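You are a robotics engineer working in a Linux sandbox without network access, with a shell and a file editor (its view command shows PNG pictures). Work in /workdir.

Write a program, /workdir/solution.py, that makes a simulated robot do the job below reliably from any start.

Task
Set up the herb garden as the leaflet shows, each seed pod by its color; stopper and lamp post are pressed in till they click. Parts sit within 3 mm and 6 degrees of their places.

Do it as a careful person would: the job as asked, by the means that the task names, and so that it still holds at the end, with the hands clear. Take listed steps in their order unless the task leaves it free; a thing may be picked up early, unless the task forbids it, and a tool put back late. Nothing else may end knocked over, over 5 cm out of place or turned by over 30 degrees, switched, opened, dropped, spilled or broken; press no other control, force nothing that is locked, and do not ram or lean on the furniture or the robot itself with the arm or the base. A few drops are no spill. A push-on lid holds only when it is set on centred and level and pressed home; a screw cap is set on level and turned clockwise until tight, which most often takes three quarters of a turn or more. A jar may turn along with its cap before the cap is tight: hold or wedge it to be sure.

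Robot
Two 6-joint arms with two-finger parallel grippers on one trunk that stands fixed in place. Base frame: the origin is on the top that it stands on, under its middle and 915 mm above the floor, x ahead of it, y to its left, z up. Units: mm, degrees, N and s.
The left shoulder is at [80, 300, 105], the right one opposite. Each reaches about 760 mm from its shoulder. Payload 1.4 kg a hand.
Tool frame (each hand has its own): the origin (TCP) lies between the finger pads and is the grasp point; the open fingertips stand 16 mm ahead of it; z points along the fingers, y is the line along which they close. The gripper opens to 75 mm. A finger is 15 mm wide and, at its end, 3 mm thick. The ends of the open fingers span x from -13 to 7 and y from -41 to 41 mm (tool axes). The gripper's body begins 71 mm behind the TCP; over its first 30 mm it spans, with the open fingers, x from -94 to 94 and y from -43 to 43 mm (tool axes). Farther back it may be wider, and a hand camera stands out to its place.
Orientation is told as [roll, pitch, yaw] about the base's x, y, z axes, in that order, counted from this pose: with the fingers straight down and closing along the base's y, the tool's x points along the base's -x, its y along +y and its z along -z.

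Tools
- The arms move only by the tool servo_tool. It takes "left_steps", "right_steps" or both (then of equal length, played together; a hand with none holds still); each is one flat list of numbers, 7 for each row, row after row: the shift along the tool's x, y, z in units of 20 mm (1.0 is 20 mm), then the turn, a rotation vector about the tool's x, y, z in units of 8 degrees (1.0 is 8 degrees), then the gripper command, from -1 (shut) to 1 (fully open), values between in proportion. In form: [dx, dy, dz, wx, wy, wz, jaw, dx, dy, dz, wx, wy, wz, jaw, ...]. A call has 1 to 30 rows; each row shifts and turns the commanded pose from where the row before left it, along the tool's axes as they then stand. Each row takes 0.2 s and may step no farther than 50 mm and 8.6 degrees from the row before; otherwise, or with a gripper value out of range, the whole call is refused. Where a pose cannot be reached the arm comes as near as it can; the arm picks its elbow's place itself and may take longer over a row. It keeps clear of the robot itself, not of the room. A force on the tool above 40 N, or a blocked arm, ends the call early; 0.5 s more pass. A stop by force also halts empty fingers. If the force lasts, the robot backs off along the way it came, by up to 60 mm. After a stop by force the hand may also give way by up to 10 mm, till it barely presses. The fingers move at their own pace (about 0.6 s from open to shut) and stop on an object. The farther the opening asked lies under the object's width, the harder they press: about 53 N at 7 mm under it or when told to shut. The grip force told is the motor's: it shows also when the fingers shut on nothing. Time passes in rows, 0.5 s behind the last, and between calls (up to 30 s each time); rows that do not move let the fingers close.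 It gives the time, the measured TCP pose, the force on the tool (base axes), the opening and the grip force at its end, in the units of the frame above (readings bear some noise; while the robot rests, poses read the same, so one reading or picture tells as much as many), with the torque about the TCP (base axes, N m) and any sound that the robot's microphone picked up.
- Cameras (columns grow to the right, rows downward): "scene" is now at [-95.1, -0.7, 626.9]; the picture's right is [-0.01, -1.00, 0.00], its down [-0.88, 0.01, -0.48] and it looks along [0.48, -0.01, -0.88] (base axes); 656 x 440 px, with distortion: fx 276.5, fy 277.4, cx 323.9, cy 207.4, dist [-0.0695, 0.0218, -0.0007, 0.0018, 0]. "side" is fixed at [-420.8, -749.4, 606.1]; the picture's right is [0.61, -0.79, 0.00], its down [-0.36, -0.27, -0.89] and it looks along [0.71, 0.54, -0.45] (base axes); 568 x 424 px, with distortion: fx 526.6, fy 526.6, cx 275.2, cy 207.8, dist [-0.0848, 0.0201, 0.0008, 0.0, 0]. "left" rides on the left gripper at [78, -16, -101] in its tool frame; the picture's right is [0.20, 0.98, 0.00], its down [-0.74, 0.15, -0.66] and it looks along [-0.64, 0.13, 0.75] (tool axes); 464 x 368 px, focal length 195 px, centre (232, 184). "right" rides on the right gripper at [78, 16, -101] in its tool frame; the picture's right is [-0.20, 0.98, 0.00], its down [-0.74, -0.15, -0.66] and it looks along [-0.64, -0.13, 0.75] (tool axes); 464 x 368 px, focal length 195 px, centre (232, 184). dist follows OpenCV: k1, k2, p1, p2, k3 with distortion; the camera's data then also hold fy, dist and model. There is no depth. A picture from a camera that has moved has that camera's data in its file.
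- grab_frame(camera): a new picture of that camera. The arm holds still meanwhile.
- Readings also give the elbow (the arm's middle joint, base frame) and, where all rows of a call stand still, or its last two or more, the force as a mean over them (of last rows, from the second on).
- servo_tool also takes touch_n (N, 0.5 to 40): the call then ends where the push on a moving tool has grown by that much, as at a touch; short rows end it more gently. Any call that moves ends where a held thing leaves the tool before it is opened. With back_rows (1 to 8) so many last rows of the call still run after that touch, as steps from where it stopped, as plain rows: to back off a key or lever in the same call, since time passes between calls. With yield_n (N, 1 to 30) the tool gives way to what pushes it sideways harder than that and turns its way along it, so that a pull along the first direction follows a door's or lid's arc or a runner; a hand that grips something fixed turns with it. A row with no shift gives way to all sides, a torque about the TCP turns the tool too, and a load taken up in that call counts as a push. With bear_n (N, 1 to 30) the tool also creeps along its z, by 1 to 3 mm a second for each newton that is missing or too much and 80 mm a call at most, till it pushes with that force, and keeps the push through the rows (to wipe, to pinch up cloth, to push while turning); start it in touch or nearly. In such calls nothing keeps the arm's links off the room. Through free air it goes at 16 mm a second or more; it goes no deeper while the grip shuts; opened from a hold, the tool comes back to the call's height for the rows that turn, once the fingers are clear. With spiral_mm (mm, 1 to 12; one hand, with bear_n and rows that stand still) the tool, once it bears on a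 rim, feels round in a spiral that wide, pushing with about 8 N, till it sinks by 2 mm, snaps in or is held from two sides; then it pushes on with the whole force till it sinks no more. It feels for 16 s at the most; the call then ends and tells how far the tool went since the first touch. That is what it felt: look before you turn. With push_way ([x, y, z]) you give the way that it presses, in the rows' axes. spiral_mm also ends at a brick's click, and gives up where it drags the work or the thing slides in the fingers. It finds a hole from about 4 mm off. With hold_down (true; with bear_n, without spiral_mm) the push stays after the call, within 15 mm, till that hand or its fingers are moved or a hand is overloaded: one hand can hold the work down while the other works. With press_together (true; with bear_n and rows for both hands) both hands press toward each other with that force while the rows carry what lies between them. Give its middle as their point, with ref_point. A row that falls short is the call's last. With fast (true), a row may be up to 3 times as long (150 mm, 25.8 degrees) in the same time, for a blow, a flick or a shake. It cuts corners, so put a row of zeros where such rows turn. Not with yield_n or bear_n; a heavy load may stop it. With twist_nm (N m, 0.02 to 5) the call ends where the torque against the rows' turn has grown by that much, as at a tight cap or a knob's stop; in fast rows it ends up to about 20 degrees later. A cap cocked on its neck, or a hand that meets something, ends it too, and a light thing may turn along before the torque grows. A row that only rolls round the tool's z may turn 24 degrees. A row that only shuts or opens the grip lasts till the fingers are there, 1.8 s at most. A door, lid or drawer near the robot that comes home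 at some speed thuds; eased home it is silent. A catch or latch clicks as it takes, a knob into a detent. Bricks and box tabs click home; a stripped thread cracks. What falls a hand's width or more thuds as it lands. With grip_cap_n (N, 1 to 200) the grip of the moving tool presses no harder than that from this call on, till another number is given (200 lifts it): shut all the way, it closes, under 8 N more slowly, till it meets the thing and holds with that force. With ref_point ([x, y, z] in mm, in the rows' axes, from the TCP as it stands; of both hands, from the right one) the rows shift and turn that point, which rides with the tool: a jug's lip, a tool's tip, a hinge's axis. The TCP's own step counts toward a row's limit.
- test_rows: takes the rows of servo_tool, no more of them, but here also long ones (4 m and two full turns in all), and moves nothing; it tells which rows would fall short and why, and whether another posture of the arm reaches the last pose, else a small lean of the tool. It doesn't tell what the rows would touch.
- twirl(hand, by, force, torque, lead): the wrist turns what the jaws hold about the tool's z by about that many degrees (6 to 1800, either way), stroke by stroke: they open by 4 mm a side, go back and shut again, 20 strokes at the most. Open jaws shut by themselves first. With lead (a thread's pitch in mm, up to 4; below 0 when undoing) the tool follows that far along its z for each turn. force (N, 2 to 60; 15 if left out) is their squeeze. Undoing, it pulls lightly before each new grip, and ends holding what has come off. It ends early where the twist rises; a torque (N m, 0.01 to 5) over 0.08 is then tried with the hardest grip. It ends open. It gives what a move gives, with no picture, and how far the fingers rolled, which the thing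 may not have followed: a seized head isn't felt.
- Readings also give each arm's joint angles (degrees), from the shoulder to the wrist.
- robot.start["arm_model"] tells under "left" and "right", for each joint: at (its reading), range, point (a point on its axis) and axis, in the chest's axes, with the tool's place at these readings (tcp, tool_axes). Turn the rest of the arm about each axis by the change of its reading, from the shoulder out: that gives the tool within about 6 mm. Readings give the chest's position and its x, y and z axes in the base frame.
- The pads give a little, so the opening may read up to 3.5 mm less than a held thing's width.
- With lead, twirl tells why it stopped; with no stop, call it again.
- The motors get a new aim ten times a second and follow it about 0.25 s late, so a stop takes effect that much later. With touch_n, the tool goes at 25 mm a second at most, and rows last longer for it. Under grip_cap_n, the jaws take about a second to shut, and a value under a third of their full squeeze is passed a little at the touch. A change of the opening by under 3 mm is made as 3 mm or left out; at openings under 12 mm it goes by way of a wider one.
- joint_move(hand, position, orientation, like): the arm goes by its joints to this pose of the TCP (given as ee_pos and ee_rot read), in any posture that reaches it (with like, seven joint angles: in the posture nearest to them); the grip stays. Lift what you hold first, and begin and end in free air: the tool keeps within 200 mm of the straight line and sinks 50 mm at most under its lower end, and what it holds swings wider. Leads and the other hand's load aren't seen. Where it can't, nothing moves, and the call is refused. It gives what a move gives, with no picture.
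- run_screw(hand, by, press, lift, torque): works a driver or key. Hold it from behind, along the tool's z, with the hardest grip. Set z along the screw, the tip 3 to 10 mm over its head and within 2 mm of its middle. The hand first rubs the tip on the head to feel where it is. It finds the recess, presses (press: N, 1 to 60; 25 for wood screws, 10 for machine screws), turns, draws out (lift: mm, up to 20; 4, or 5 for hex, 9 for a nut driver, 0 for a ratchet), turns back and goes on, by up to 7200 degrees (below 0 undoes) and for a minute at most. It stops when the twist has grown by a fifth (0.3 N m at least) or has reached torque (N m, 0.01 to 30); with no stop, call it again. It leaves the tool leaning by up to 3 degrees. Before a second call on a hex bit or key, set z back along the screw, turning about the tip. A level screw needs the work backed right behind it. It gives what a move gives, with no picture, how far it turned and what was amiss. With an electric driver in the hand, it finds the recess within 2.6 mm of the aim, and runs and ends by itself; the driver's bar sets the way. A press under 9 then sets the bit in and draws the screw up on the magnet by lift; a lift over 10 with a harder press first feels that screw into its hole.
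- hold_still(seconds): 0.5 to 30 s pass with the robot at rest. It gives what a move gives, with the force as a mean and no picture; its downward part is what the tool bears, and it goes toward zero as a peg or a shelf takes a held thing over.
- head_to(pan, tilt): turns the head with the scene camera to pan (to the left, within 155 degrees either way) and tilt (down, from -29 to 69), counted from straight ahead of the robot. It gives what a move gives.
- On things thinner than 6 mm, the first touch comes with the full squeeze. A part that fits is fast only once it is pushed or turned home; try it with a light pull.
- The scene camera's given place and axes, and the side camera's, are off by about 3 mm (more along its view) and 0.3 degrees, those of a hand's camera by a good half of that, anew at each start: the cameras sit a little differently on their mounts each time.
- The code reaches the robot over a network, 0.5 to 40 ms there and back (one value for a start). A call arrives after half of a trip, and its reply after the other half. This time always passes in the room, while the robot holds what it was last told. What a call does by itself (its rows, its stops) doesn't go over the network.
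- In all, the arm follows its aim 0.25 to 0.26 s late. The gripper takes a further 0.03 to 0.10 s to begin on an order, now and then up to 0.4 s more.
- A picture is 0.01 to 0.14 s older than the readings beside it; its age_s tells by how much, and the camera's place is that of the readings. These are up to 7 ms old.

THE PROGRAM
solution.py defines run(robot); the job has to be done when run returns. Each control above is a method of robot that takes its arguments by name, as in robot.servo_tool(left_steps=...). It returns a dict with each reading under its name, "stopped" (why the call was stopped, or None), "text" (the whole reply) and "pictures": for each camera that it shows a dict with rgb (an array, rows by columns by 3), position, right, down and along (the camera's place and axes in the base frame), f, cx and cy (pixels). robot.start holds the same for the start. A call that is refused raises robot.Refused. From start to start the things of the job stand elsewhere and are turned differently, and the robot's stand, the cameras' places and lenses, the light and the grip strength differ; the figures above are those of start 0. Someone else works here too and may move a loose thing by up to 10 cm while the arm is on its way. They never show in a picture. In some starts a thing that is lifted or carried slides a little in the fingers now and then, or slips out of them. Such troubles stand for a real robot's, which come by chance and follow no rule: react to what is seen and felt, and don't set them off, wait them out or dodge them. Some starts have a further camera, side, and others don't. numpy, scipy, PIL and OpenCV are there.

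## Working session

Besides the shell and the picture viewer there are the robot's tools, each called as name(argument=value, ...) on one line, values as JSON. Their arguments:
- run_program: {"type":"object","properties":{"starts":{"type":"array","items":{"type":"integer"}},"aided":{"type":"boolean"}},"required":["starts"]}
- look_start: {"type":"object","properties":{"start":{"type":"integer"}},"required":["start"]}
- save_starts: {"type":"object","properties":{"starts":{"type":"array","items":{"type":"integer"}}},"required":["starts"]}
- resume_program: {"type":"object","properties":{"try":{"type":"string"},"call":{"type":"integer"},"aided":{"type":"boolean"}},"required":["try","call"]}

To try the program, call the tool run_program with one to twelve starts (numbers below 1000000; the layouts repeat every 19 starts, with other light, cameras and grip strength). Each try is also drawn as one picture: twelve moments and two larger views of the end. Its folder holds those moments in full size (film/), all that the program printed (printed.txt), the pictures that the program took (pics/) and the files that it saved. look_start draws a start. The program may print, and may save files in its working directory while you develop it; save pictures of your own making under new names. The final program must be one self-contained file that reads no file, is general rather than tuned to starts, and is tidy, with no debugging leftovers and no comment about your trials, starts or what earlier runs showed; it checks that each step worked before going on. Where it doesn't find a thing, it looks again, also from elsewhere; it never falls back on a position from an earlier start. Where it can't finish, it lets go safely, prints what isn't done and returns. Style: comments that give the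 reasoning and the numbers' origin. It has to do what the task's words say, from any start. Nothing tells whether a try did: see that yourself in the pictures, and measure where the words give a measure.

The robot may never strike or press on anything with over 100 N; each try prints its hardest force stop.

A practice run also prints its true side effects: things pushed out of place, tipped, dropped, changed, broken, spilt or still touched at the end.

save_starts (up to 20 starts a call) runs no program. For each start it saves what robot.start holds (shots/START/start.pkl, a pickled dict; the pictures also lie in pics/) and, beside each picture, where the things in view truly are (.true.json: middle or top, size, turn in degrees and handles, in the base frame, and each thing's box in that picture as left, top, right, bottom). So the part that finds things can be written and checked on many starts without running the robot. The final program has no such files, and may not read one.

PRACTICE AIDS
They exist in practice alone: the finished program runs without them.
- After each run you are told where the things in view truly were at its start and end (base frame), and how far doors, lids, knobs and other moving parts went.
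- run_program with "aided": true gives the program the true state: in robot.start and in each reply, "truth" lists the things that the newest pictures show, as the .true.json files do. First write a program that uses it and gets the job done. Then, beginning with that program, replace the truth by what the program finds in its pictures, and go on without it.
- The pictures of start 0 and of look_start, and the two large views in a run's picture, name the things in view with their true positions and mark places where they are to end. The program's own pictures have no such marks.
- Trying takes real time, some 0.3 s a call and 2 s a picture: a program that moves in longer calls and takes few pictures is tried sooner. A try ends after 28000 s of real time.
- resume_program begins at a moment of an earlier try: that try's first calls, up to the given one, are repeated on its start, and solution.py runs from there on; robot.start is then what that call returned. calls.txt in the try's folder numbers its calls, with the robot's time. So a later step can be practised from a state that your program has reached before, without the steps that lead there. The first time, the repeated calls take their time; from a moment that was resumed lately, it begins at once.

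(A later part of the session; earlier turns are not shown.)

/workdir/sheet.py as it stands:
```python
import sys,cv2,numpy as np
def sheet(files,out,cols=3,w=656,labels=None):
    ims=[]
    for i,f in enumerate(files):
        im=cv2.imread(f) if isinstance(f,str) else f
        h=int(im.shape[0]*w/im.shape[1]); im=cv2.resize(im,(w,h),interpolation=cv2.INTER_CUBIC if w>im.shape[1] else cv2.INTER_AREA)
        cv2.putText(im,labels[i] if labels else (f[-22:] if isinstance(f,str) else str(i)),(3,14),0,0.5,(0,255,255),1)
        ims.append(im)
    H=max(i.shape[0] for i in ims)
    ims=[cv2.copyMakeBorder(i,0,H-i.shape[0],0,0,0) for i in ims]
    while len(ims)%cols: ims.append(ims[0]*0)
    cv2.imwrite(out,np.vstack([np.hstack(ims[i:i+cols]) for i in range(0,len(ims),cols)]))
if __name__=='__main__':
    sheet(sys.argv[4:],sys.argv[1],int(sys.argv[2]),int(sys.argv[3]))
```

View /workdir/v/a.png

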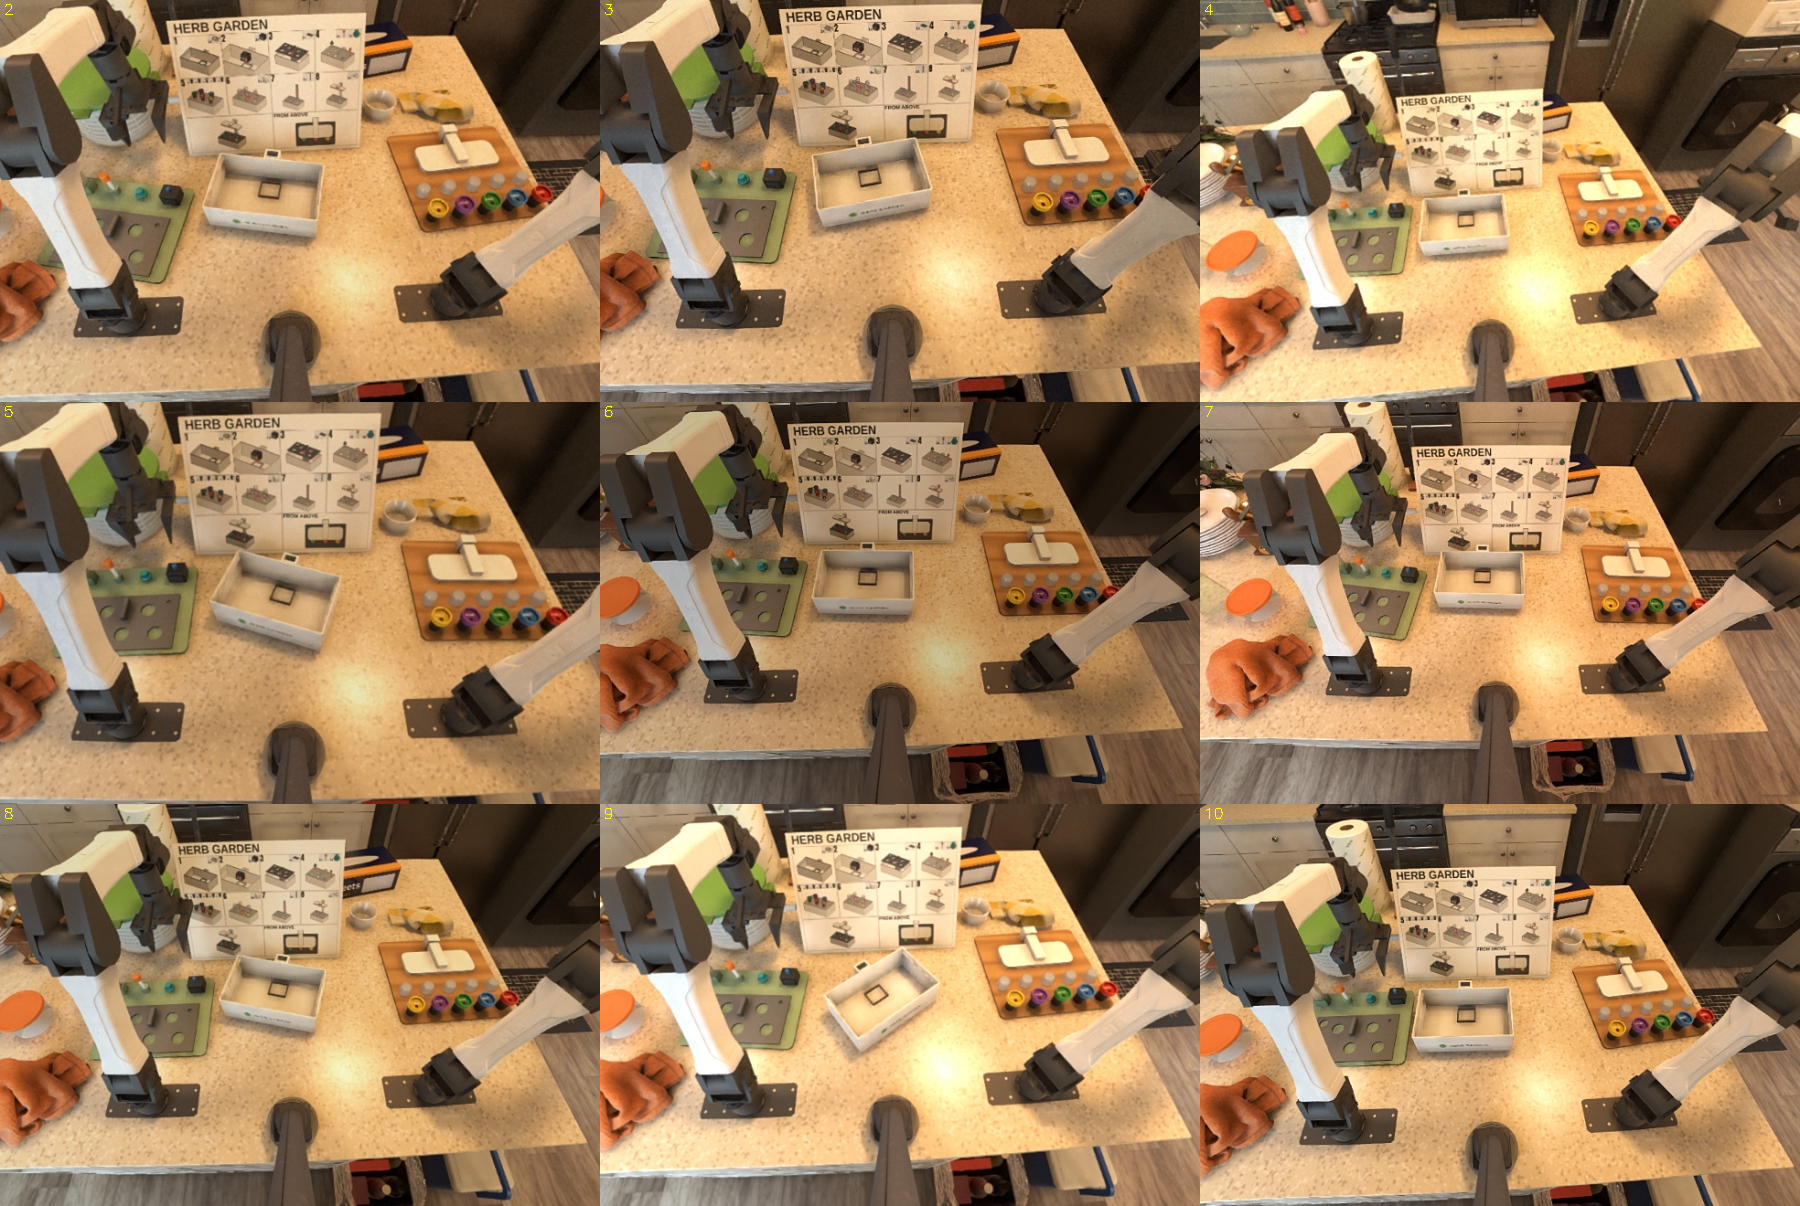

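View /workdir/v/b.png

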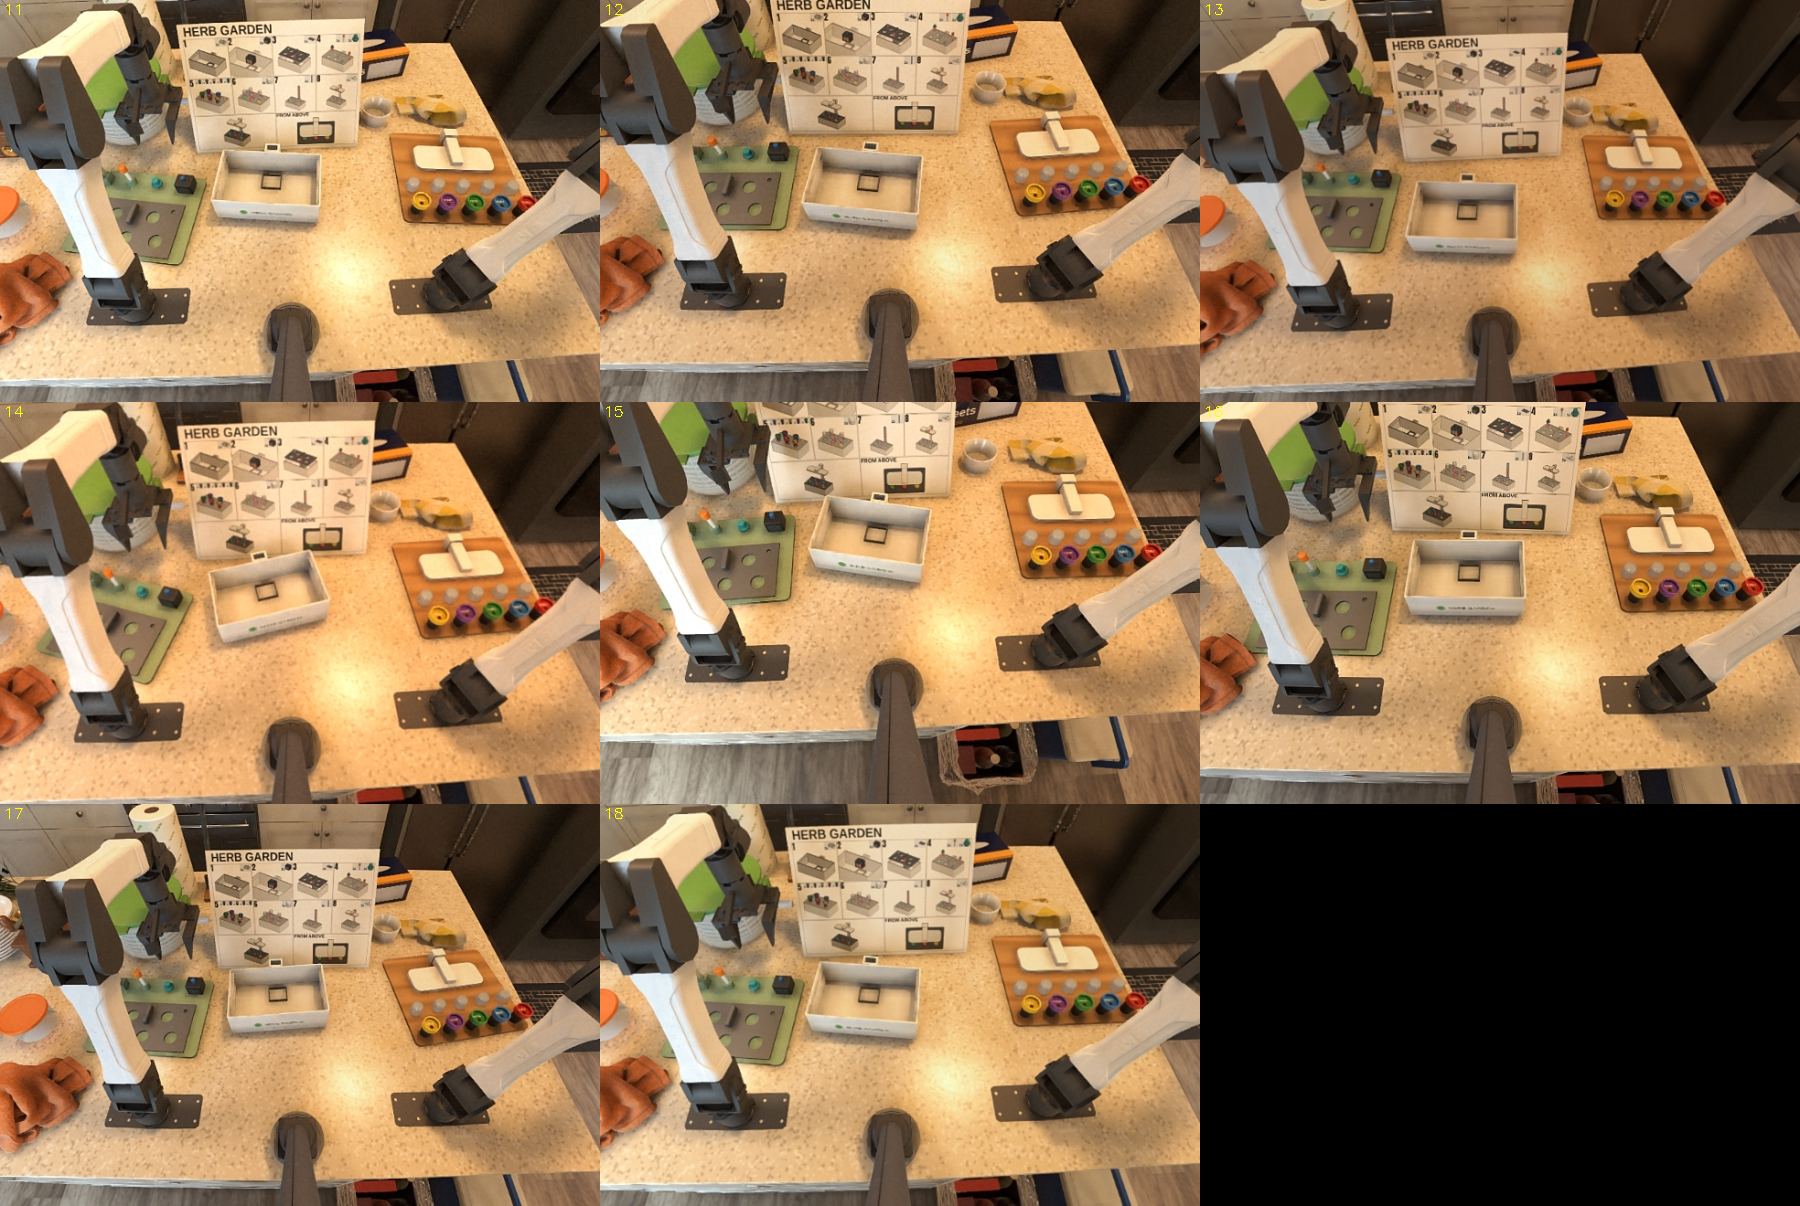

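```bash
cd /workdir; mkdir -p dev; cat > dev/lib0.py <<'E'
import numpy as np, cv2, pickle, os, time
from scipy.spatial.transform import Rotation as Rot
np.set_printoptions(precision=1, suppress=True, linewidth=160)
R0=np.diag([-1.,1,-1])
def rpy(r,p,y): return Rot.from_euler('xyz',[r,p,y],degrees=True).as_matrix()@R0
def torpy(R): return Rot.from_matrix(R@R0).as_euler('xyz',degrees=True)
class Bot:
    def __init__(s,robot):
        s.r=robot; s.last=robot.start; s.jaw={'left':1.,'right':1.}; s.log=[]
    def pose(s,h): return np.array(s.last[h+'_ee_pos'],float), rpy(*s.last[h+'_ee_rot'])
    def rows(s,h,p0,Ra,p1,Rb,step=30,rstep=7):
        rv=Rot.from_matrix(Ra.T@Rb).as_rotvec()
        n=int(max(1,np.ceil(np.linalg.norm(p1-p0)/step),np.ceil(np.degrees(np.linalg.norm(rv))/rstep)))
        out=[];R=Ra
        for i in range(n):
            out+=list(R.T@(p1-p0)/n/20)+list(np.degrees(rv)/n/8)+[s.jaw[h]]
            R=R@Rot.from_rotvec(rv/n).as_matrix()
        return [float(v) for v in out]
    def go(s,h,p,e,step=30,**k):
        p=np.array(p,float);R=rpy(*e)
        rows=s.rows(h,*s.pose(h),p,R,step)
        for i in range(0,len(rows),210):
            s.last=s.r.servo_tool(**{h+'_steps':rows[i:i+210]},**k)
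        print(h,'go',p,e,'->',s.last[h+'_ee_pos'],s.last[h+'_ee_rot'],s.last[h+'_joint angles'],s.last[h+'_contact_force'],s.last['stopped'],list(s.last.get('pictures',{})))
        return s.last
    def pic(s,c):
        r=s.r.grab_frame(camera=c); s.last=r; s.log.append(r); return r['pictures'][c]
    def save(s): pickle.dump(s.log,open('log.pkl','wb'))
E
cat > dev/ex1.py <<'E'
def run(robot):
    b=Bot(robot)
    print(os.getcwd(),os.listdir('.'),os.path.exists('/workdir/dev/lib0.py'))
    b.go('left',[380,294,220],[0,-10,0])
    print(b.last['text'])
    r=robot.servo_tool(left_steps=[0,0,0,0,0,0,1]); print(r['left_ee_pos'],r['left_ee_rot'],r['t'])
    r=robot.servo_tool(left_steps=[0,0,0,0,0,0,1]); print(r['left_ee_pos'],r['left_ee_rot'],r['t'])
    r=robot.servo_tool(left_steps=[0,0,0,0,0,0,1]); print(r['left_ee_pos'],r['left_ee_rot'],r['t'])
    b.last=r
    b.pic('left')
    print(b.last['text'])
    b.go('left',[300,200,260],[0,-40,0])
    b.pic('left')
    for p in ([430,170,300],[430,60,300],[430,-40,300],[400,-40,220],[400,60,220],[400,170,220],[380,0,130],[380,130,130]):
        b.go('left',p,[0,-65,0])
        b.pic('left')
    b.pic('scene');b.pic('side')
    b.save()
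E
cat dev/lib0.py dev/ex1.py > solution.py
python3 - <<'E'
import cv2,pickle,numpy as np
s=pickle.load(open('/workdir/shots/5/start.pkl','rb'))
im=s['pictures']['scene']['rgb'][:,:,::-1]
cv2.imwrite('/workdir/v/a.png',cv2.resize(im[5:180,185:425],None,fx=6,fy=6,interpolation=cv2.INTER_CUBIC))
E
```

```text
(no output)
```

View /workdir/v/a.png

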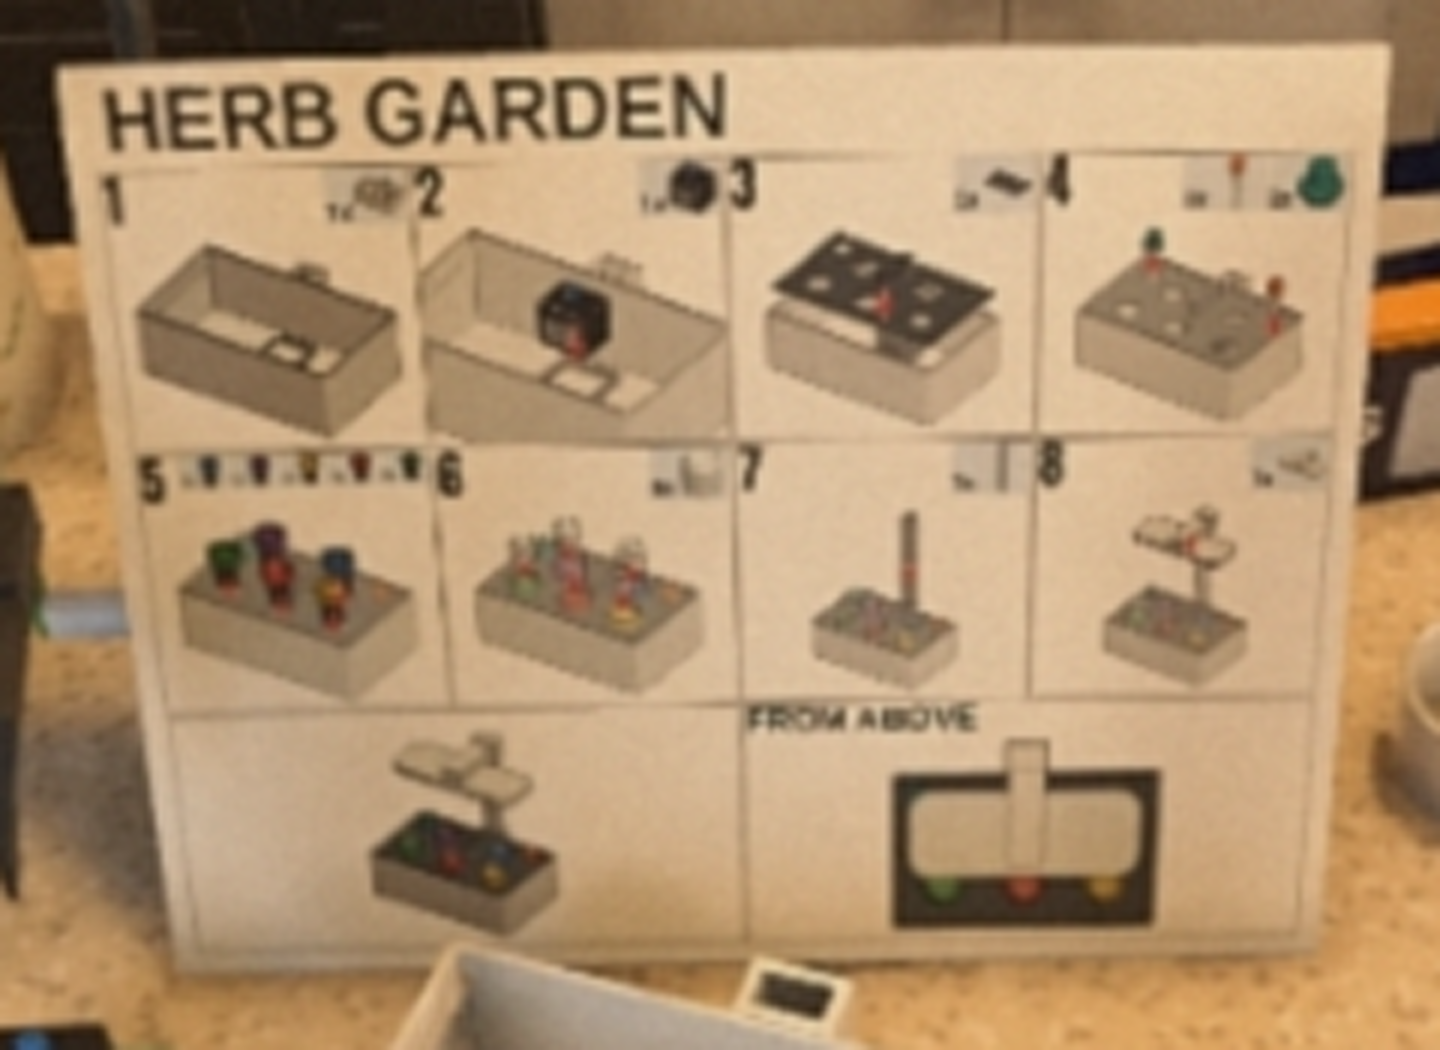

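```bash
cd /workdir; cat > dev/geo.py <<'E'
import numpy as np,cv2,pickle
def camR(p): return np.array([p['right'],p['down'],p['along']],float)
def proj(p,X):
    X=np.asarray(X,float); q=(X-np.array(p['position']))@camR(p).T
    x,y=q[...,0]/q[...,2],q[...,1]/q[...,2]
    if 'dist' in p:
        k1,k2,p1,p2,k3=p['dist']; r=x*x+y*y; s=1+k1*r+k2*r*r+k3*r**3
        x,y=x*s+2*p1*x*y+p2*(r+2*x*x), y*s+p1*(r+2*y*y)+2*p2*x*y
    return np.stack([p['cx']+p['f']*x,p['cy']+p.get('fy',p['f'])*y],-1)
def ray(p,uv):
    uv=np.asarray(uv,float).reshape(-1,1,2)
    K=np.array([[p['f'],0,p['cx']],[0,p.get('fy',p['f']),p['cy']],[0,0,1]])
    n=cv2.undistortPoints(uv,K,np.array(p.get('dist',[0]*5),float)).reshape(-1,2)
    d=np.c_[n,np.ones(len(n))]@camR(p); return d/np.linalg.norm(d,axis=1)[:,None]
def onz(p,uv,z):
    d=ray(p,uv); o=np.array(p['position']); return o+d*((z-o[2])/d[:,2])[:,None]
def tri(obs):
    A=np.zeros((3,3));b=np.zeros(3)
    for p,uv in obs:
        d=ray(p,uv)[0];M=np.eye(3)-np.outer(d,d);A+=M;b+=M@np.array(p['position'])
    return np.linalg.solve(A,b)
def start(i): return pickle.load(open('/workdir/shots/%d/start.pkl'%i,'rb'))
E
python3 - <<'E'
import sys; sys.path[:0]=['/workdir','/workdir/dev']
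from geo import *
from sheet import sheet
s=start(0);P=s['pictures']
print(onz(P['scene'],[[237,149],[390,148]],0))
print(tri([(P['scene'],[223,27]),(P['side'],[215,87])]))
ims=[]
for i in range(19):
    p=start(i)['pictures']['scene']
    ys=np.linspace(270,-130,500);t=np.linspace(1.0,-0.05,330)
    X=np.stack(np.broadcast_arrays((490+110*t)[:,None],ys[None],(200*t)[:,None]),-1)
    uv=proj(p,X).astype(np.float32)
    ims.append(cv2.remap(p['rgb'][:,:,::-1],uv[...,0],uv[...,1],cv2.INTER_CUBIC))
sheet(ims,'/workdir/v/a.png',4,480)
E
```

```text
[[ 443.7113864   249.42328192    0.        ]
 [ 441.19150528 -201.12727443    0.        ]]
[604.77988632 239.06063428 261.16078118]
```

View /workdir/v/a.png

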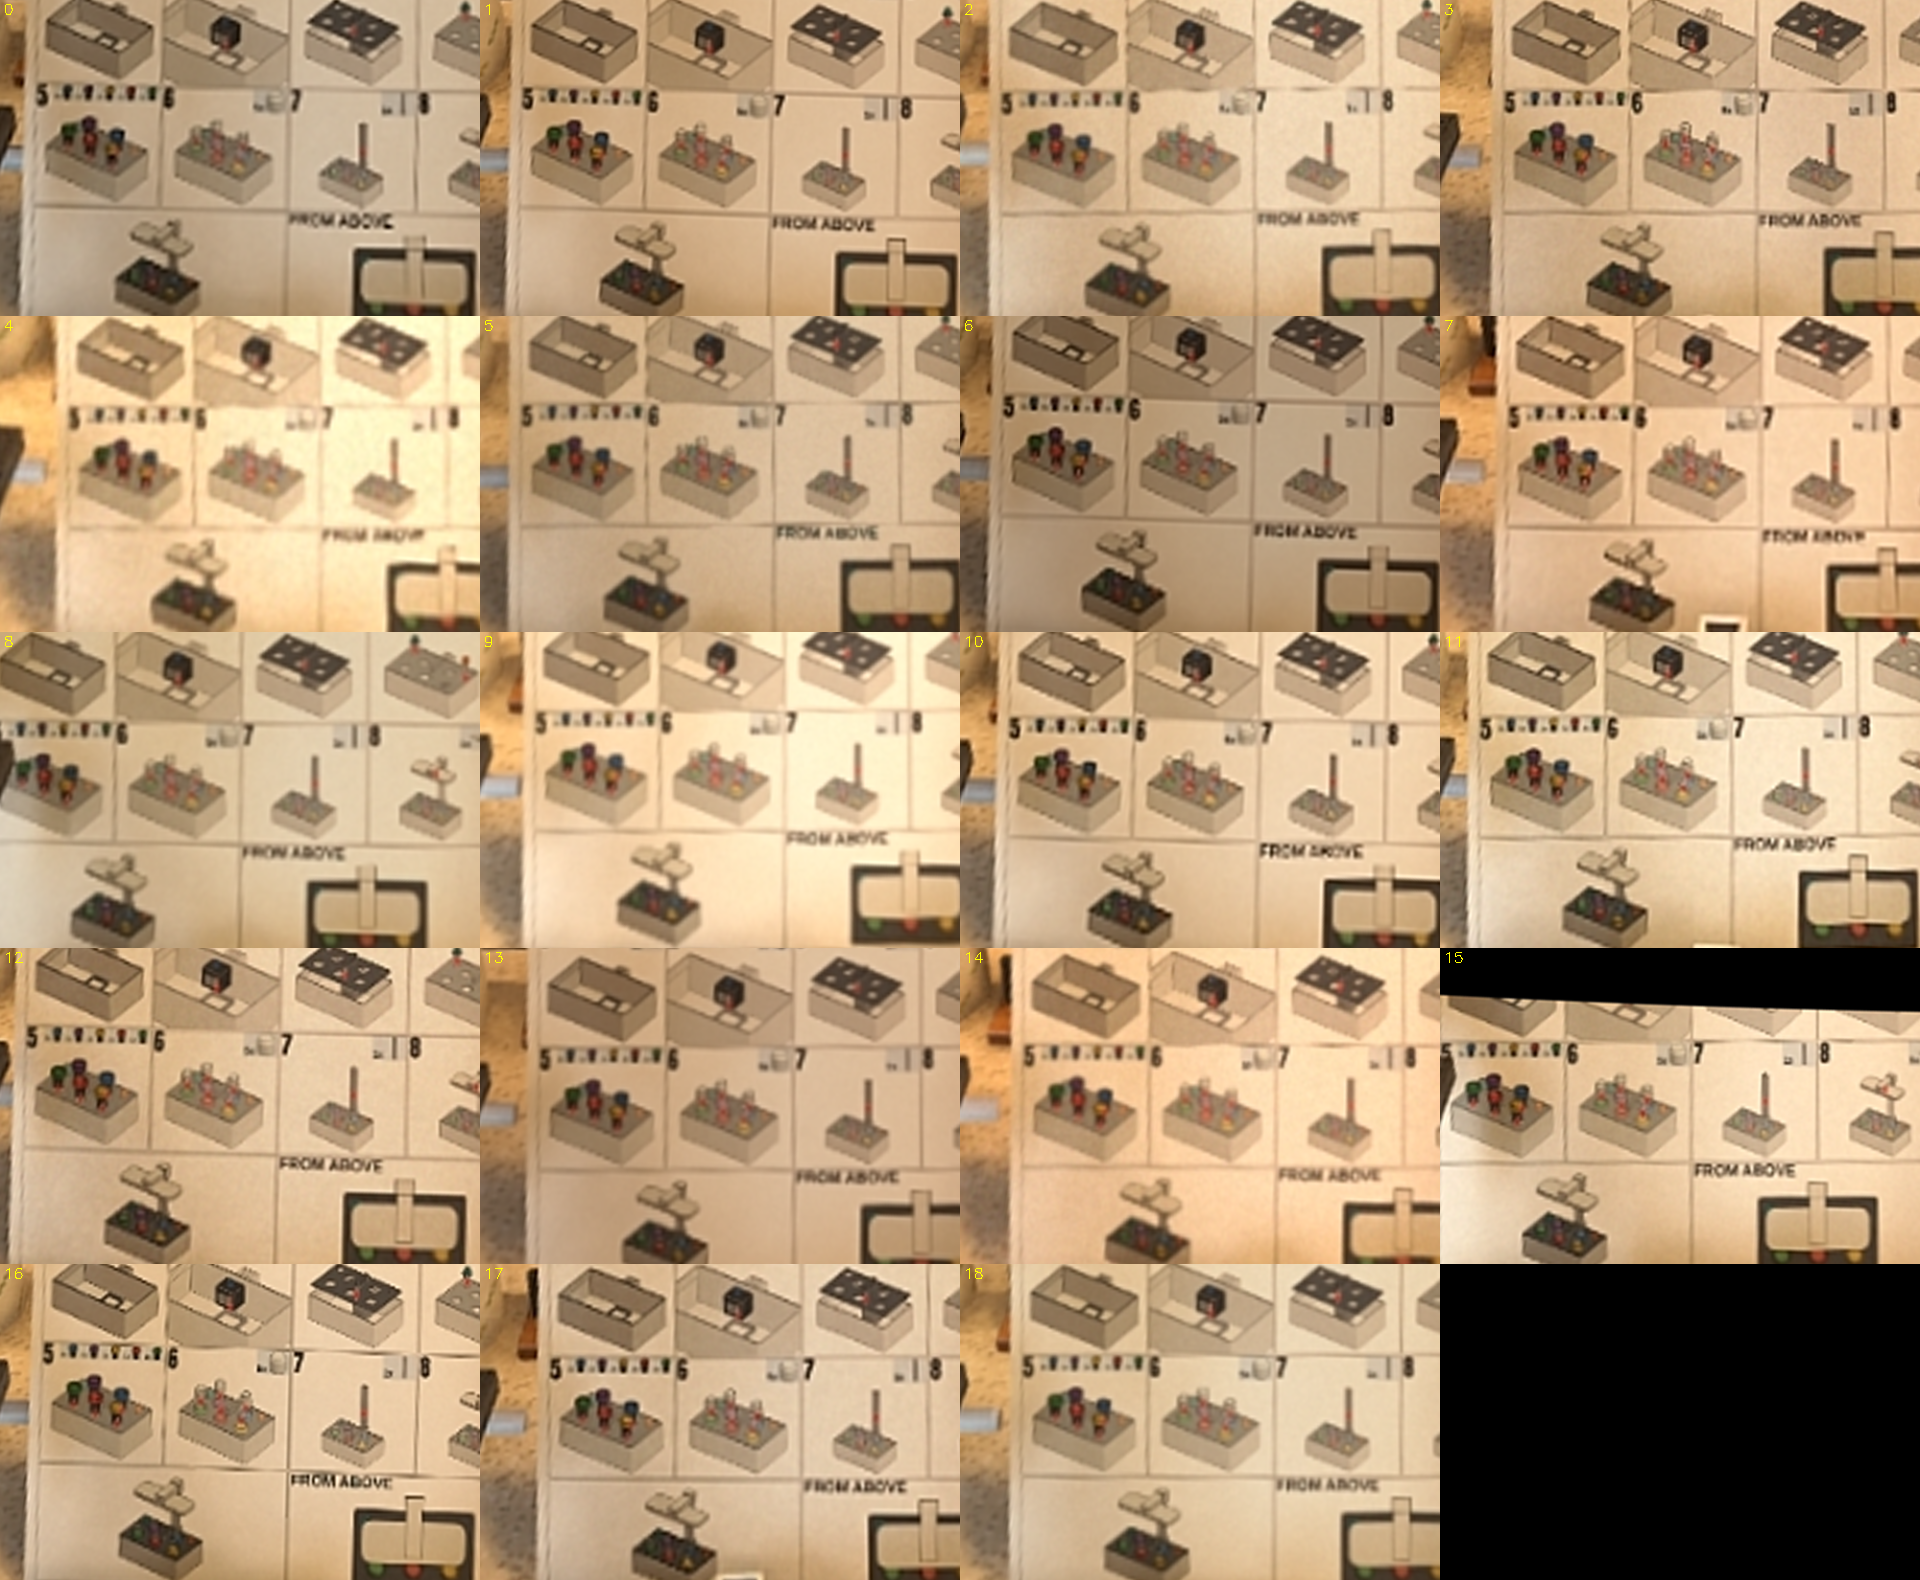

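```bash
cd /workdir; cat > dev/ex1.py <<'E'
def run(robot):
    b=Bot(robot)
    print(os.getcwd(),os.listdir('.'),os.path.exists('/workdir/dev/lib0.py'))
    b.go('left',[380,294,220],[0,-10,0])
    print(b.last['text'])
    for i in range(3):
        r=robot.servo_tool(left_steps=[0,0,0,0,0,0,1]); print(r['left_ee_pos'],r['left_ee_rot'],r['t'])
    b.last=r
    b.pic('left')
    print(b.last['text'])
    b.go('left',[400,200,260],[0,-45,0])
    for p in ([510,140,240],[510,-50,240],[465,-50,165],[465,140,165]):
        b.go('left',p,[0,-45,0])
        b.pic('left')
    b.go('left',[400,100,200],[0,-10,0])
    b.pic('left')
    b.go('left',[400,60,150],[0,0,0])
    b.pic('left')
    b.go('left',[300,60,200],[0,-25,0])
    b.pic('left')
    b.go('left',[300,60,330],[0,-25,0])
    b.go('left',[330,370,330],[0,-10,0])
    b.pic('left')
    b.go('left',[250,400,200],[0,-50,0])
    b.pic('left')
    b.go('left',[290,370,130],[0,-10,0])
    b.pic('left')
    b.go('left',[330,330,100],[0,-45,0])
    b.pic('left')
    b.go('left',[250,330,300],[0,-45,0])
    b.go('left',[100,600,330],[0,-20,70])
    b.go('right',[250,-560,200],[0,0,0])
    b.go('right',[400,-420,200],[0,0,0])
    b.pic('right')
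    b.go('right',[320,-420,110],[0,0,0])
    b.pic('right')
    b.go('right',[300,-420,110],[0,-45,0])
    b.pic('right')
    b.go('right',[500,-420,120],[0,0,0])
    b.pic('right')
    b.pic('scene');b.pic('side')
    b.save()
E
cat dev/lib0.py dev/ex1.py > solution.py
```

```text
(no output)
```

run_program(starts=[0], aided=true)

```text
start 0: the program crashed; ended at 4 s after 5 calls; force stops 0; side effects: none; picture: runs/003_start0/film.png
truly, at the start (base frame, mm): herb garden tank middle [320.0, 60.0, 38.0], turned -88.0 degrees; water pump middle [352.0, 261.0, 32.0], turned -96.0 degrees; pod deck middle [248.0, 371.0, 21.0], turned -96.0 degrees; basil seed pod middle [262.0, -426.0, 33.0], turned -87.0 degrees; clear dome middle [319.0, -303.0, 23.0], turned -87.0 degrees; chili seed pod middle [268.0, -546.0, 33.0], turned -87.0 degrees; clear dome middle [322.0, -363.0, 23.0], turned -87.0 degrees; dill seed pod middle [256.0, -307.0, 33.0], turned -87.0 degrees; clear dome middle [325.0, -423.0, 23.0], turned -87.0 degrees; thyme seed pod middle [259.0, -366.0, 33.0], turned -87.0 degrees; clear dome middle [328.0, -483.0, 23.0], turned -87.0 degrees; mint seed pod middle [265.0, -486.0, 33.0], turned -87.0 degrees; clear dome middle [331.0, -543.0, 23.0], turned -87.0 degrees; orange dipstick middle [366.0, 400.0, 42.0], turned -96.0 degrees; grow lamp hood middle [432.0, -418.0, 26.0], turned -87.0 degrees; teal filler stopper middle [359.0, 335.0, 21.0], turned -96.0 degrees
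truly, at the end (base frame, mm): herb garden tank middle [320.0, 60.0, 38.0], turned -88.0 degrees; water pump middle [352.0, 261.0, 32.0], turned -96.0 degrees; pod deck middle [248.0, 371.0, 21.0], turned -96.0 degrees; basil seed pod middle [262.0, -426.0, 33.0], turned -87.0 degrees; clear dome middle [319.0, -303.0, 23.0], turned -87.0 degrees; chili seed pod middle [268.0, -546.0, 33.0], turned -87.0 degrees; clear dome middle [322.0, -363.0, 23.0], turned -87.0 degrees; dill seed pod middle [256.0, -307.0, 33.0], turned -87.0 degrees; clear dome middle [325.0, -423.0, 23.0], turned -87.0 degrees; thyme seed pod middle [259.0, -366.0, 33.0], turned -87.0 degrees; clear dome middle [328.0, -483.0, 23.0], turned -87.0 degrees; mint seed pod middle [265.0, -486.0, 33.0], turned -87.0 degrees; clear dome middle [331.0, -543.0, 23.0], turned -87.0 degrees; orange dipstick middle [366.0, 400.0, 42.0], turned -96.0 degrees; grow lamp hood middle [432.0, -418.0, 26.0], turned -87.0 degrees; teal filler stopper middle [359.0, 335.0, 21.0], turned -96.0 degrees
/workdir/runs/003_start0 ['.link', 'solution.py', 'printed.txt', 'pics'] True
left go [380. 294. 220.] [0, -10, 0] -> [386.1, 293.4, 190.4] [-0.8, -7.1, 0.0] [0.7, 17.6, 0.0, 68.3, 87.0, 89.3, 0.7] [-0.1, 1.1, -2.9] None []
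t: 1.4
left_ee_pos: [386.1, 293.4, 190.4]
left_ee_rot: [-0.8, -7.1, 0.0]
left_contact_force: [-0.1, 1.1, -2.9]
left_moment: [-0.05, -0.02, -0.04]
left_width: 74.9
left_grasp_force: 0.1
left_joint angles: [0.7, 17.6, 0.0, 68.3, 87.0, 89.3, 0.7]
left_elbow: [160.0, 298.9, 357.0]
left hand out of reach, approached as far as the arm can: row 4 (row 4: joint 4 at its end (1 is at the shoulder); short by 26.0 mm and 2.0 degrees)
right_ee_pos: [186.2, -629.9, 117.6]
right_ee_rot: [-0.2, 0.5, -1.1]
right_contact_force: [-0.6, -0.4, 0.2]
right_moment: [0.0, -0.03, 0.0]
right_width: 74.9
right_grasp_force: 0.0
right_joint angles: [-62.5, 22.3, 0.0, 79.6, 78.1, 90.6, -61.4]
right_elbow: [115.9, -407.0, 349.1]
left joints allow a turn about the tool's z of: [120.0, -120.0]
chest position: [0.0, 0.1, 104.9]
chest axes: [[1.0, 0.0, 0.0], [0.0, 1.0, 0.0], [0.0, 0.0, 1.0]]
head pan, tilt: [-0.7, 61.5]
[385.7, 293.4, 190.5] [-0.8, -7.1, 0.0] 2.1
[385.7, 293.4, 190.5] [-0.8, -7.1, 0.0] 2.8
[385.7, 293.4, 190.6] [-0.8, -7.1, 0.0] 3.5
taken
Traceback (most recent call last):
  File "solution.py", line 39, in run
    b.go('left',[400,200,260],[0,-45,0])
    ~~~~^^^^^^^^^^^^^^^^^^^^^^^^^^^^^^^^
  File "solution.py", line 21, in go
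    rows=s.rows(h,*s.pose(h),p,R,step)
                   ~~~~~~^^^
  File "solution.py", line 10, in pose
    def pose(s,h): return np.array(s.last[h+'_ee_pos'],float), rpy(*s.last[h+'_ee_rot'])
                                   ~~~~~~^^^^^^^^^^^^^
KeyError: 'left_ee_pos'
```

```bash
cd /workdir; sed -i "s/r=s.r.grab_frame(camera=c); s.last=r; s.log.append(r)/r=s.r.grab_frame(camera=c); s.log.append({**s.last,**r})/" dev/lib0.py
cat > dev/kin.py <<'E'
import numpy as np,pickle
from scipy.spatial.transform import Rotation as Rot
from scipy.optimize import least_squares
R0=np.diag([-1.,1,-1])
def rpy(r,p,y): return Rot.from_euler('xyz',[r,p,y],degrees=True).as_matrix()@R0
def torpy(R): return Rot.from_matrix(R@R0).as_euler('xyz',degrees=True)
def fk(m,q,chest=np.array([0,0.1,104.9])):
    R=np.eye(3);t=np.zeros(3)
    for a,p,q0,qi in zip(m['axis'],m['point'],m['at'],q):
        a=np.array(a);p=np.array(p)
        if not a.any(): continue
        J=Rot.from_rotvec(a/np.linalg.norm(a)*np.radians(qi-q0)).as_matrix()
        t=t+R@(p-J@p);R=R@J
    return R@np.array(m['tcp'])+t+chest,R@np.array(m['tool_axes']).T
def ik(m,p,R,q0=None):
    q0=np.array(m['at'] if q0 is None else q0,float)
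    def f(q):
        a,B=fk(m,q); return np.r_[a-p,200*Rot.from_matrix(B@R.T).as_rotvec()]
    r=least_squares(f,q0,method='trf'); return r.x
E
python3 - <<'E'
import sys; sys.path[:0]=['/workdir','/workdir/dev']
from geo import *; from kin import *
np.set_printoptions(precision=1,suppress=True,linewidth=170)
s=start(0);m=s['arm_model']['left']
print(fk(m,[0.7, 17.6, 0.0, 68.3, 87.0, 89.3, 0.7])[0],torpy(fk(m,[0.7, 17.6, 0.0, 68.3, 87.0, 89.3, 0.7])[1]))
print('wrist pitch joint for radius (cols) / height (rows), radial heading')
rs=[150,200,250,300,350,400,450,500]
for pit in (0,-15,-30,-45):
  print('pitch',pit,rs)
  for z in (20,80,120,160,200,250,300,350):
    print(z,np.array([ik(m,np.array([60+r,300,z]),rpy(0,pit,0))[4] for r in rs]))
for p,y in (([320,60,100],0),([320,60,100],-20),([320,60,100],35),([320,60,100],-45)):
    print(p,y,ik(m,np.array(p),rpy(0,0,y)))
E
```

```text
[385.9 293.5 190.1] [-0.8 -7.1  0. ]
wrist pitch joint for radius (cols) / height (rows), radial heading
pitch 0 [150, 200, 250, 300, 350, 400, 450, 500]
20 [52.3 50.7 51.7 54.6 59.4 66.6 79.1 89.3]
80 [ 67.7  65.4  65.4  67.6  72.   79.7 100.2  92.9]
120 [ 77.   74.6  74.5  76.5  81.1  90.4 102.3  94.8]
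160 [ 85.9  83.7  83.6  85.9  91.4 111.1 103.8  96.1]
200 [ 94.6  92.8  93.1  96.2 104.4 112.3 104.8  97. ]
250 [177.9 105.  106.6 113.1 120.3 113.1 105.4  97.4]
300 [119.1 120.1 129.  127.6 120.5 113.  105.1  97. ]
350 [143.4 140.6 134.2 127.2 119.7 111.9 103.9  95.8]
pitch -15 [150, 200, 250, 300, 350, 400, 450, 500]
20 [45.1 39.1 36.7 37.  39.3 43.6 50.  60.3]
80 [60.3 54.5 51.5 50.9 52.5 56.3 62.9 77.2]
120 [69.1 63.7 60.8 60.  61.5 65.3 72.9 89.2]
160 [77.3 72.5 69.8 69.2 70.8 75.3 86.4 90.5]
200 [85.4 81.2 78.8 78.6 80.9 87.3 99.1 91.3]
250 [ 95.8  92.4  90.9  91.7  96.7 107.1  99.4  91.5]
300 [107.5 105.3 105.5 129.7 114.  106.6  98.9  91. ]
350 [124.1 127.8 126.8 120.  112.8 105.3  97.5  89.6]
pitch -30 [150, 200, 250, 300, 350, 400, 450, 500]
20 [40.9 28.4 21.4 18.5 18.4 20.6 24.6 30.5]
80 [ 54.2  44.2  37.4  33.8  32.8  33.9 116.3  42.9]
120 [61.7 53.  46.8 43.2 42.  42.9 46.  52.1]
160 [68.8 61.2 55.6 52.3 51.1 52.  55.5 62.9]
200 [75.8 69.1 64.2 61.2 60.3 61.6 66.  79.9]
250 [84.8 79.1 75.  72.8 72.6 75.4 85.6 85.9]
300 [ 94.9  90.1  87.   85.9  88.  100.9  93.2  85.2]
350 [107.6 104.1 103.1 109.1 106.7  99.4  91.7  83.8]
pitch -45 [150, 200, 250, 300, 350, 400, 450, 500]
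20 [42.9 20.1  5.3 -2.1 -4.5 -4.  -1.3  3. ]
80 [ 50.4  35.1  23.3  15.7  11.9  10.9  12.1 101.7]
120 [55.5 42.9 32.8 25.8 21.8 20.3 21.1 24. ]
160 [60.7 50.  41.3 35.  31.1 29.5 30.1 33. ]
200 [66.1 56.8 49.2 43.6 40.  38.6 39.3 42.5]
250 [ 73.3  65.5  59.   54.2  51.2 122.5  51.6  56.5]
300 [ 81.5  74.7  69.2  65.2 127.9  63.2  66.7  79.7]
350 [ 91.4  85.4  80.9 129.3  77.6  81.8  86.2  78.1]
[320, 60, 100] 0 [ 38.3  88.9   0.  -50.9 142.   90.   38.3]
[320, 60, 100] -20 [ 40.3  88.1   0.  -48.3 140.1  90.   20.3]
[320, 60, 100] 35 [ 36.   90.7  -0.  -58.1 147.3  90.   71. ]
[320, 60, 100] -45 [43.  28.4 -0.  74.6 77.  90.  -2. ]
```

```bash
cd /workdir; cat > dev/ex1.py <<'E'
def run(robot):
    b=Bot(robot)
    b.go('left',[380,294,200],[0,-15,0])
    b.go('left',[400,200,260],[0,-45,0])
    for p in ([510,140,240],[510,-50,240],[465,-50,165],[465,140,165]):
        b.go('left',p,[0,-45,0])
        b.pic('left')
    b.go('left',[380,70,170],[0,-10,0])
    b.pic('left')
    b.go('left',[390,60,110],[0,0,0])
    b.pic('left')
    b.go('left',[300,60,200],[0,-25,0])
    b.pic('left')
    b.go('left',[300,60,290],[0,-35,0])
    b.go('left',[330,370,290],[0,-35,0])
    b.pic('left')
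    b.go('left',[290,400,200],[0,-50,0])
    b.pic('left')
    b.go('left',[310,370,130],[0,0,0])
    b.pic('left')
    b.go('left',[330,330,100],[0,-45,0])
    b.pic('left')
    b.go('left',[250,330,300],[0,-45,0])
    b.go('left',[100,600,300],[0,-35,70])
    b.go('right',[250,-560,160],[0,0,0])
    b.go('right',[420,-420,150],[0,0,0])
    b.pic('right')
    b.go('right',[320,-420,110],[0,0,0])
    b.pic('right')
    b.go('right',[300,-420,110],[0,-45,0])
    b.pic('right')
    b.go('right',[500,-420,100],[0,-10,0])
    b.pic('right')
    b.pic('scene');b.pic('side')
    b.save()
E
cat dev/lib0.py dev/ex1.py > solution.py
```

```text
(no output)
```

run_program(starts=[0], aided=true)

```text
start 0: the program ran to its end; ended at 36 s after 38 calls; force stops 0; side effects: none; picture: runs/004_start0/film.png
truly, at the start (base frame, mm): herb garden tank middle [320.0, 60.0, 38.0], turned -88.0 degrees; water pump middle [352.0, 261.0, 32.0], turned -96.0 degrees; pod deck middle [248.0, 371.0, 21.0], turned -96.0 degrees; basil seed pod middle [262.0, -426.0, 33.0], turned -87.0 degrees; clear dome middle [319.0, -303.0, 23.0], turned -87.0 degrees; chili seed pod middle [268.0, -546.0, 33.0], turned -87.0 degrees; clear dome middle [322.0, -363.0, 23.0], turned -87.0 degrees; dill seed pod middle [256.0, -307.0, 33.0], turned -87.0 degrees; clear dome middle [325.0, -423.0, 23.0], turned -87.0 degrees; thyme seed pod middle [259.0, -366.0, 33.0], turned -87.0 degrees; clear dome middle [328.0, -483.0, 23.0], turned -87.0 degrees; mint seed pod middle [265.0, -486.0, 33.0], turned -87.0 degrees; clear dome middle [331.0, -543.0, 23.0], turned -87.0 degrees; orange dipstick middle [366.0, 400.0, 42.0], turned -96.0 degrees; grow lamp hood middle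 [432.0, -418.0, 26.0], turned -87.0 degrees; teal filler stopper middle [359.0, 335.0, 21.0], turned -96.0 degrees
truly, at the end (base frame, mm): herb garden tank middle [320.0, 60.0, 38.0], turned -88.0 degrees; water pump middle [352.0, 261.0, 32.0], turned -96.0 degrees; pod deck middle [248.0, 371.0, 21.0], turned -96.0 degrees; basil seed pod middle [262.0, -426.0, 33.0], turned -87.0 degrees; clear dome middle [319.0, -303.0, 23.0], turned -87.0 degrees; chili seed pod middle [268.0, -546.0, 33.0], turned -87.0 degrees; clear dome middle [322.0, -363.0, 23.0], turned -87.0 degrees; dill seed pod middle [256.0, -307.0, 33.0], turned -87.0 degrees; clear dome middle [325.0, -423.0, 23.0], turned -87.0 degrees; thyme seed pod middle [259.0, -366.0, 33.0], turned -87.0 degrees; clear dome middle [328.0, -483.0, 23.0], turned -87.0 degrees; mint seed pod middle [265.0, -486.0, 33.0], turned -87.0 degrees; clear dome middle [331.0, -543.0, 23.0], turned -87.0 degrees; orange dipstick middle [366.0, 400.0, 42.0], turned -96.0 degrees; grow lamp hood middle [432.0, -418.0, 26.0], turned -87.0 degrees; teal filler stopper middle [359.0, 335.0, 21.0], turned -96.0 degrees
161.1] [1.6, -43.4, -1.4] [47.6, 40.2, 0.0, 47.9, 59.7, 121.0, 37.6] [2.4, -2.5, 3.1] None []
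left go [465. 140. 165.] [0, -45, 0] -> [464.6, 143.0, 160.3] [1.0, -45.2, 2.2] [27.2, 8.0, 0.0, 96.2, 35.0, 111.3, 21.8] [3.9, -3.6, 3.5] None []
left go [380.  70. 170.] [0, -10, 0] -> [385.7, 72.3, 173.3] [-1.1, -13.6, -1.5] [34.3, 28.0, 0.0, 57.4, 82.5, 96.3, 32.0] [-5.9, 4.5, -5.5] None []
left go [390.  60. 110.] [0, 0, 0] -> [378.1, 60.5, 107.8] [0.6, 1.2, -0.7] [33.5, 40.4, 0.0, 54.0, 87.0, 89.9, 32.8] [-7.2, 4.4, -3.8] None []
left go [300.  60. 200.] [0, -25, 0] -> [301.3, 59.2, 203.4] [-0.6, -22.5, 0.8] [47.7, 9.7, 0.0, 75.5, 79.0, 106.3, 46.1] [2.2, -2.9, 3.1] None []
left go [300.  60. 290.] [0, -35, 0] -> [301.3, 56.0, 273.0] [-1.4, -33.6, 0.4] [52.3, 9.5, 0.0, 60.9, 86.4, 115.2, 47.0] [-1.1, 3.8, -3.7] None []
left go [330. 370. 290.] [0, -35, 0] -> [325.2, 375.2, 292.7] [1.7, -34.5, 2.0] [-18.2, -9.8, 0.0, 76.8, 79.1, 82.5, -13.4] [-2.8, -1.8, -6.3] None []
left go [290. 400. 200.] [0, -50, 0] -> [286.2, 396.8, 196.5] [-1.8, -48.0, 1.0] [-37.2, -33.3, 0.0, 120.8, 51.6, 62.4, -26.5] [1.3, -1.0, 3.0] None []
left go [310. 370. 130.] [0, 0, 0] -> [321.2, 370.8, 132.4] [0.0, -4.3, -2.3] [-13.3, 5.1, 0.0, 97.0, 73.7, 88.9, -15.6] [-4.4, -0.6, -3.9] None []
left go [330. 330. 100.] [0, -45, 0] -> [318.6, 334.7, 100.4] [2.3, -40.9, -1.1] [-9.1, -30.6, 0.0, 139.2, 30.6, 85.6, -7.8] [1.3, 1.4, 1.4] None []
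left go [250. 330. 300.] [0, -45, 0] -> [256.6, 332.0, 300.3] [0.4, -49.2, 0.4] [-16.7, -35.9, 0.0, 96.4, 71.4, 78.1, -10.8] [1.1, -2.7, -3.1] None []
left go [100. 600. 300.] [0, -35, 70] -> [100.0, 591.2, 294.4] [0.5, -32.5, 67.0] [-85.1, -3.5, 0.0, 69.9, 82.1, 80.9, -15.3] [1.2, -2.5, -5.5] None []
right go [ 250. -560.  160.] [0, 0, 0] -> [248.5, -563.5, 149.7] [0.4, 0.8, 0.9] [-48.4, 18.7, 0.0, 77.3, 84.9, 90.3, -49.2] [0.9, -0.1, -2.3] None []
right go [ 420. -420.  150.] [0, 0, 0] -> [342.6, -482.6, 161.5] [-0.7, -1.0, 0.5] [-29.1, 22.8, 0.0, 68.5, 87.5, 90.2, -29.7] [-5.4, 2.5, -2.2] None []
right go [ 320. -420.  110.] [0, 0, 0] -> [317.9, -421.3, 107.8] [0.9, 2.3, 0.2] [-21.8, 14.0, 0.0, 93.2, 75.3, 90.0, -22.0] [3.7, -3.2, 1.2] None []
right go [ 300. -420.  110.] [0, -45, 0] -> [298.3, -419.1, 105.9] [-0.2, -44.4, -2.2] [-36.9, -28.4, 0.0, 137.7, 31.8, 66.7, -26.3] [2.2, -0.8, 3.2] None []
right go [ 500. -420.  100.] [0, -10, 0] -> [518.0, -420.8, 117.1] [-1.1, -17.3, 2.1] [-14.7, 42.8, 0.0, 46.9, 73.4, 86.1, -16.0] [-6.3, 0.7, -2.8] None []
```

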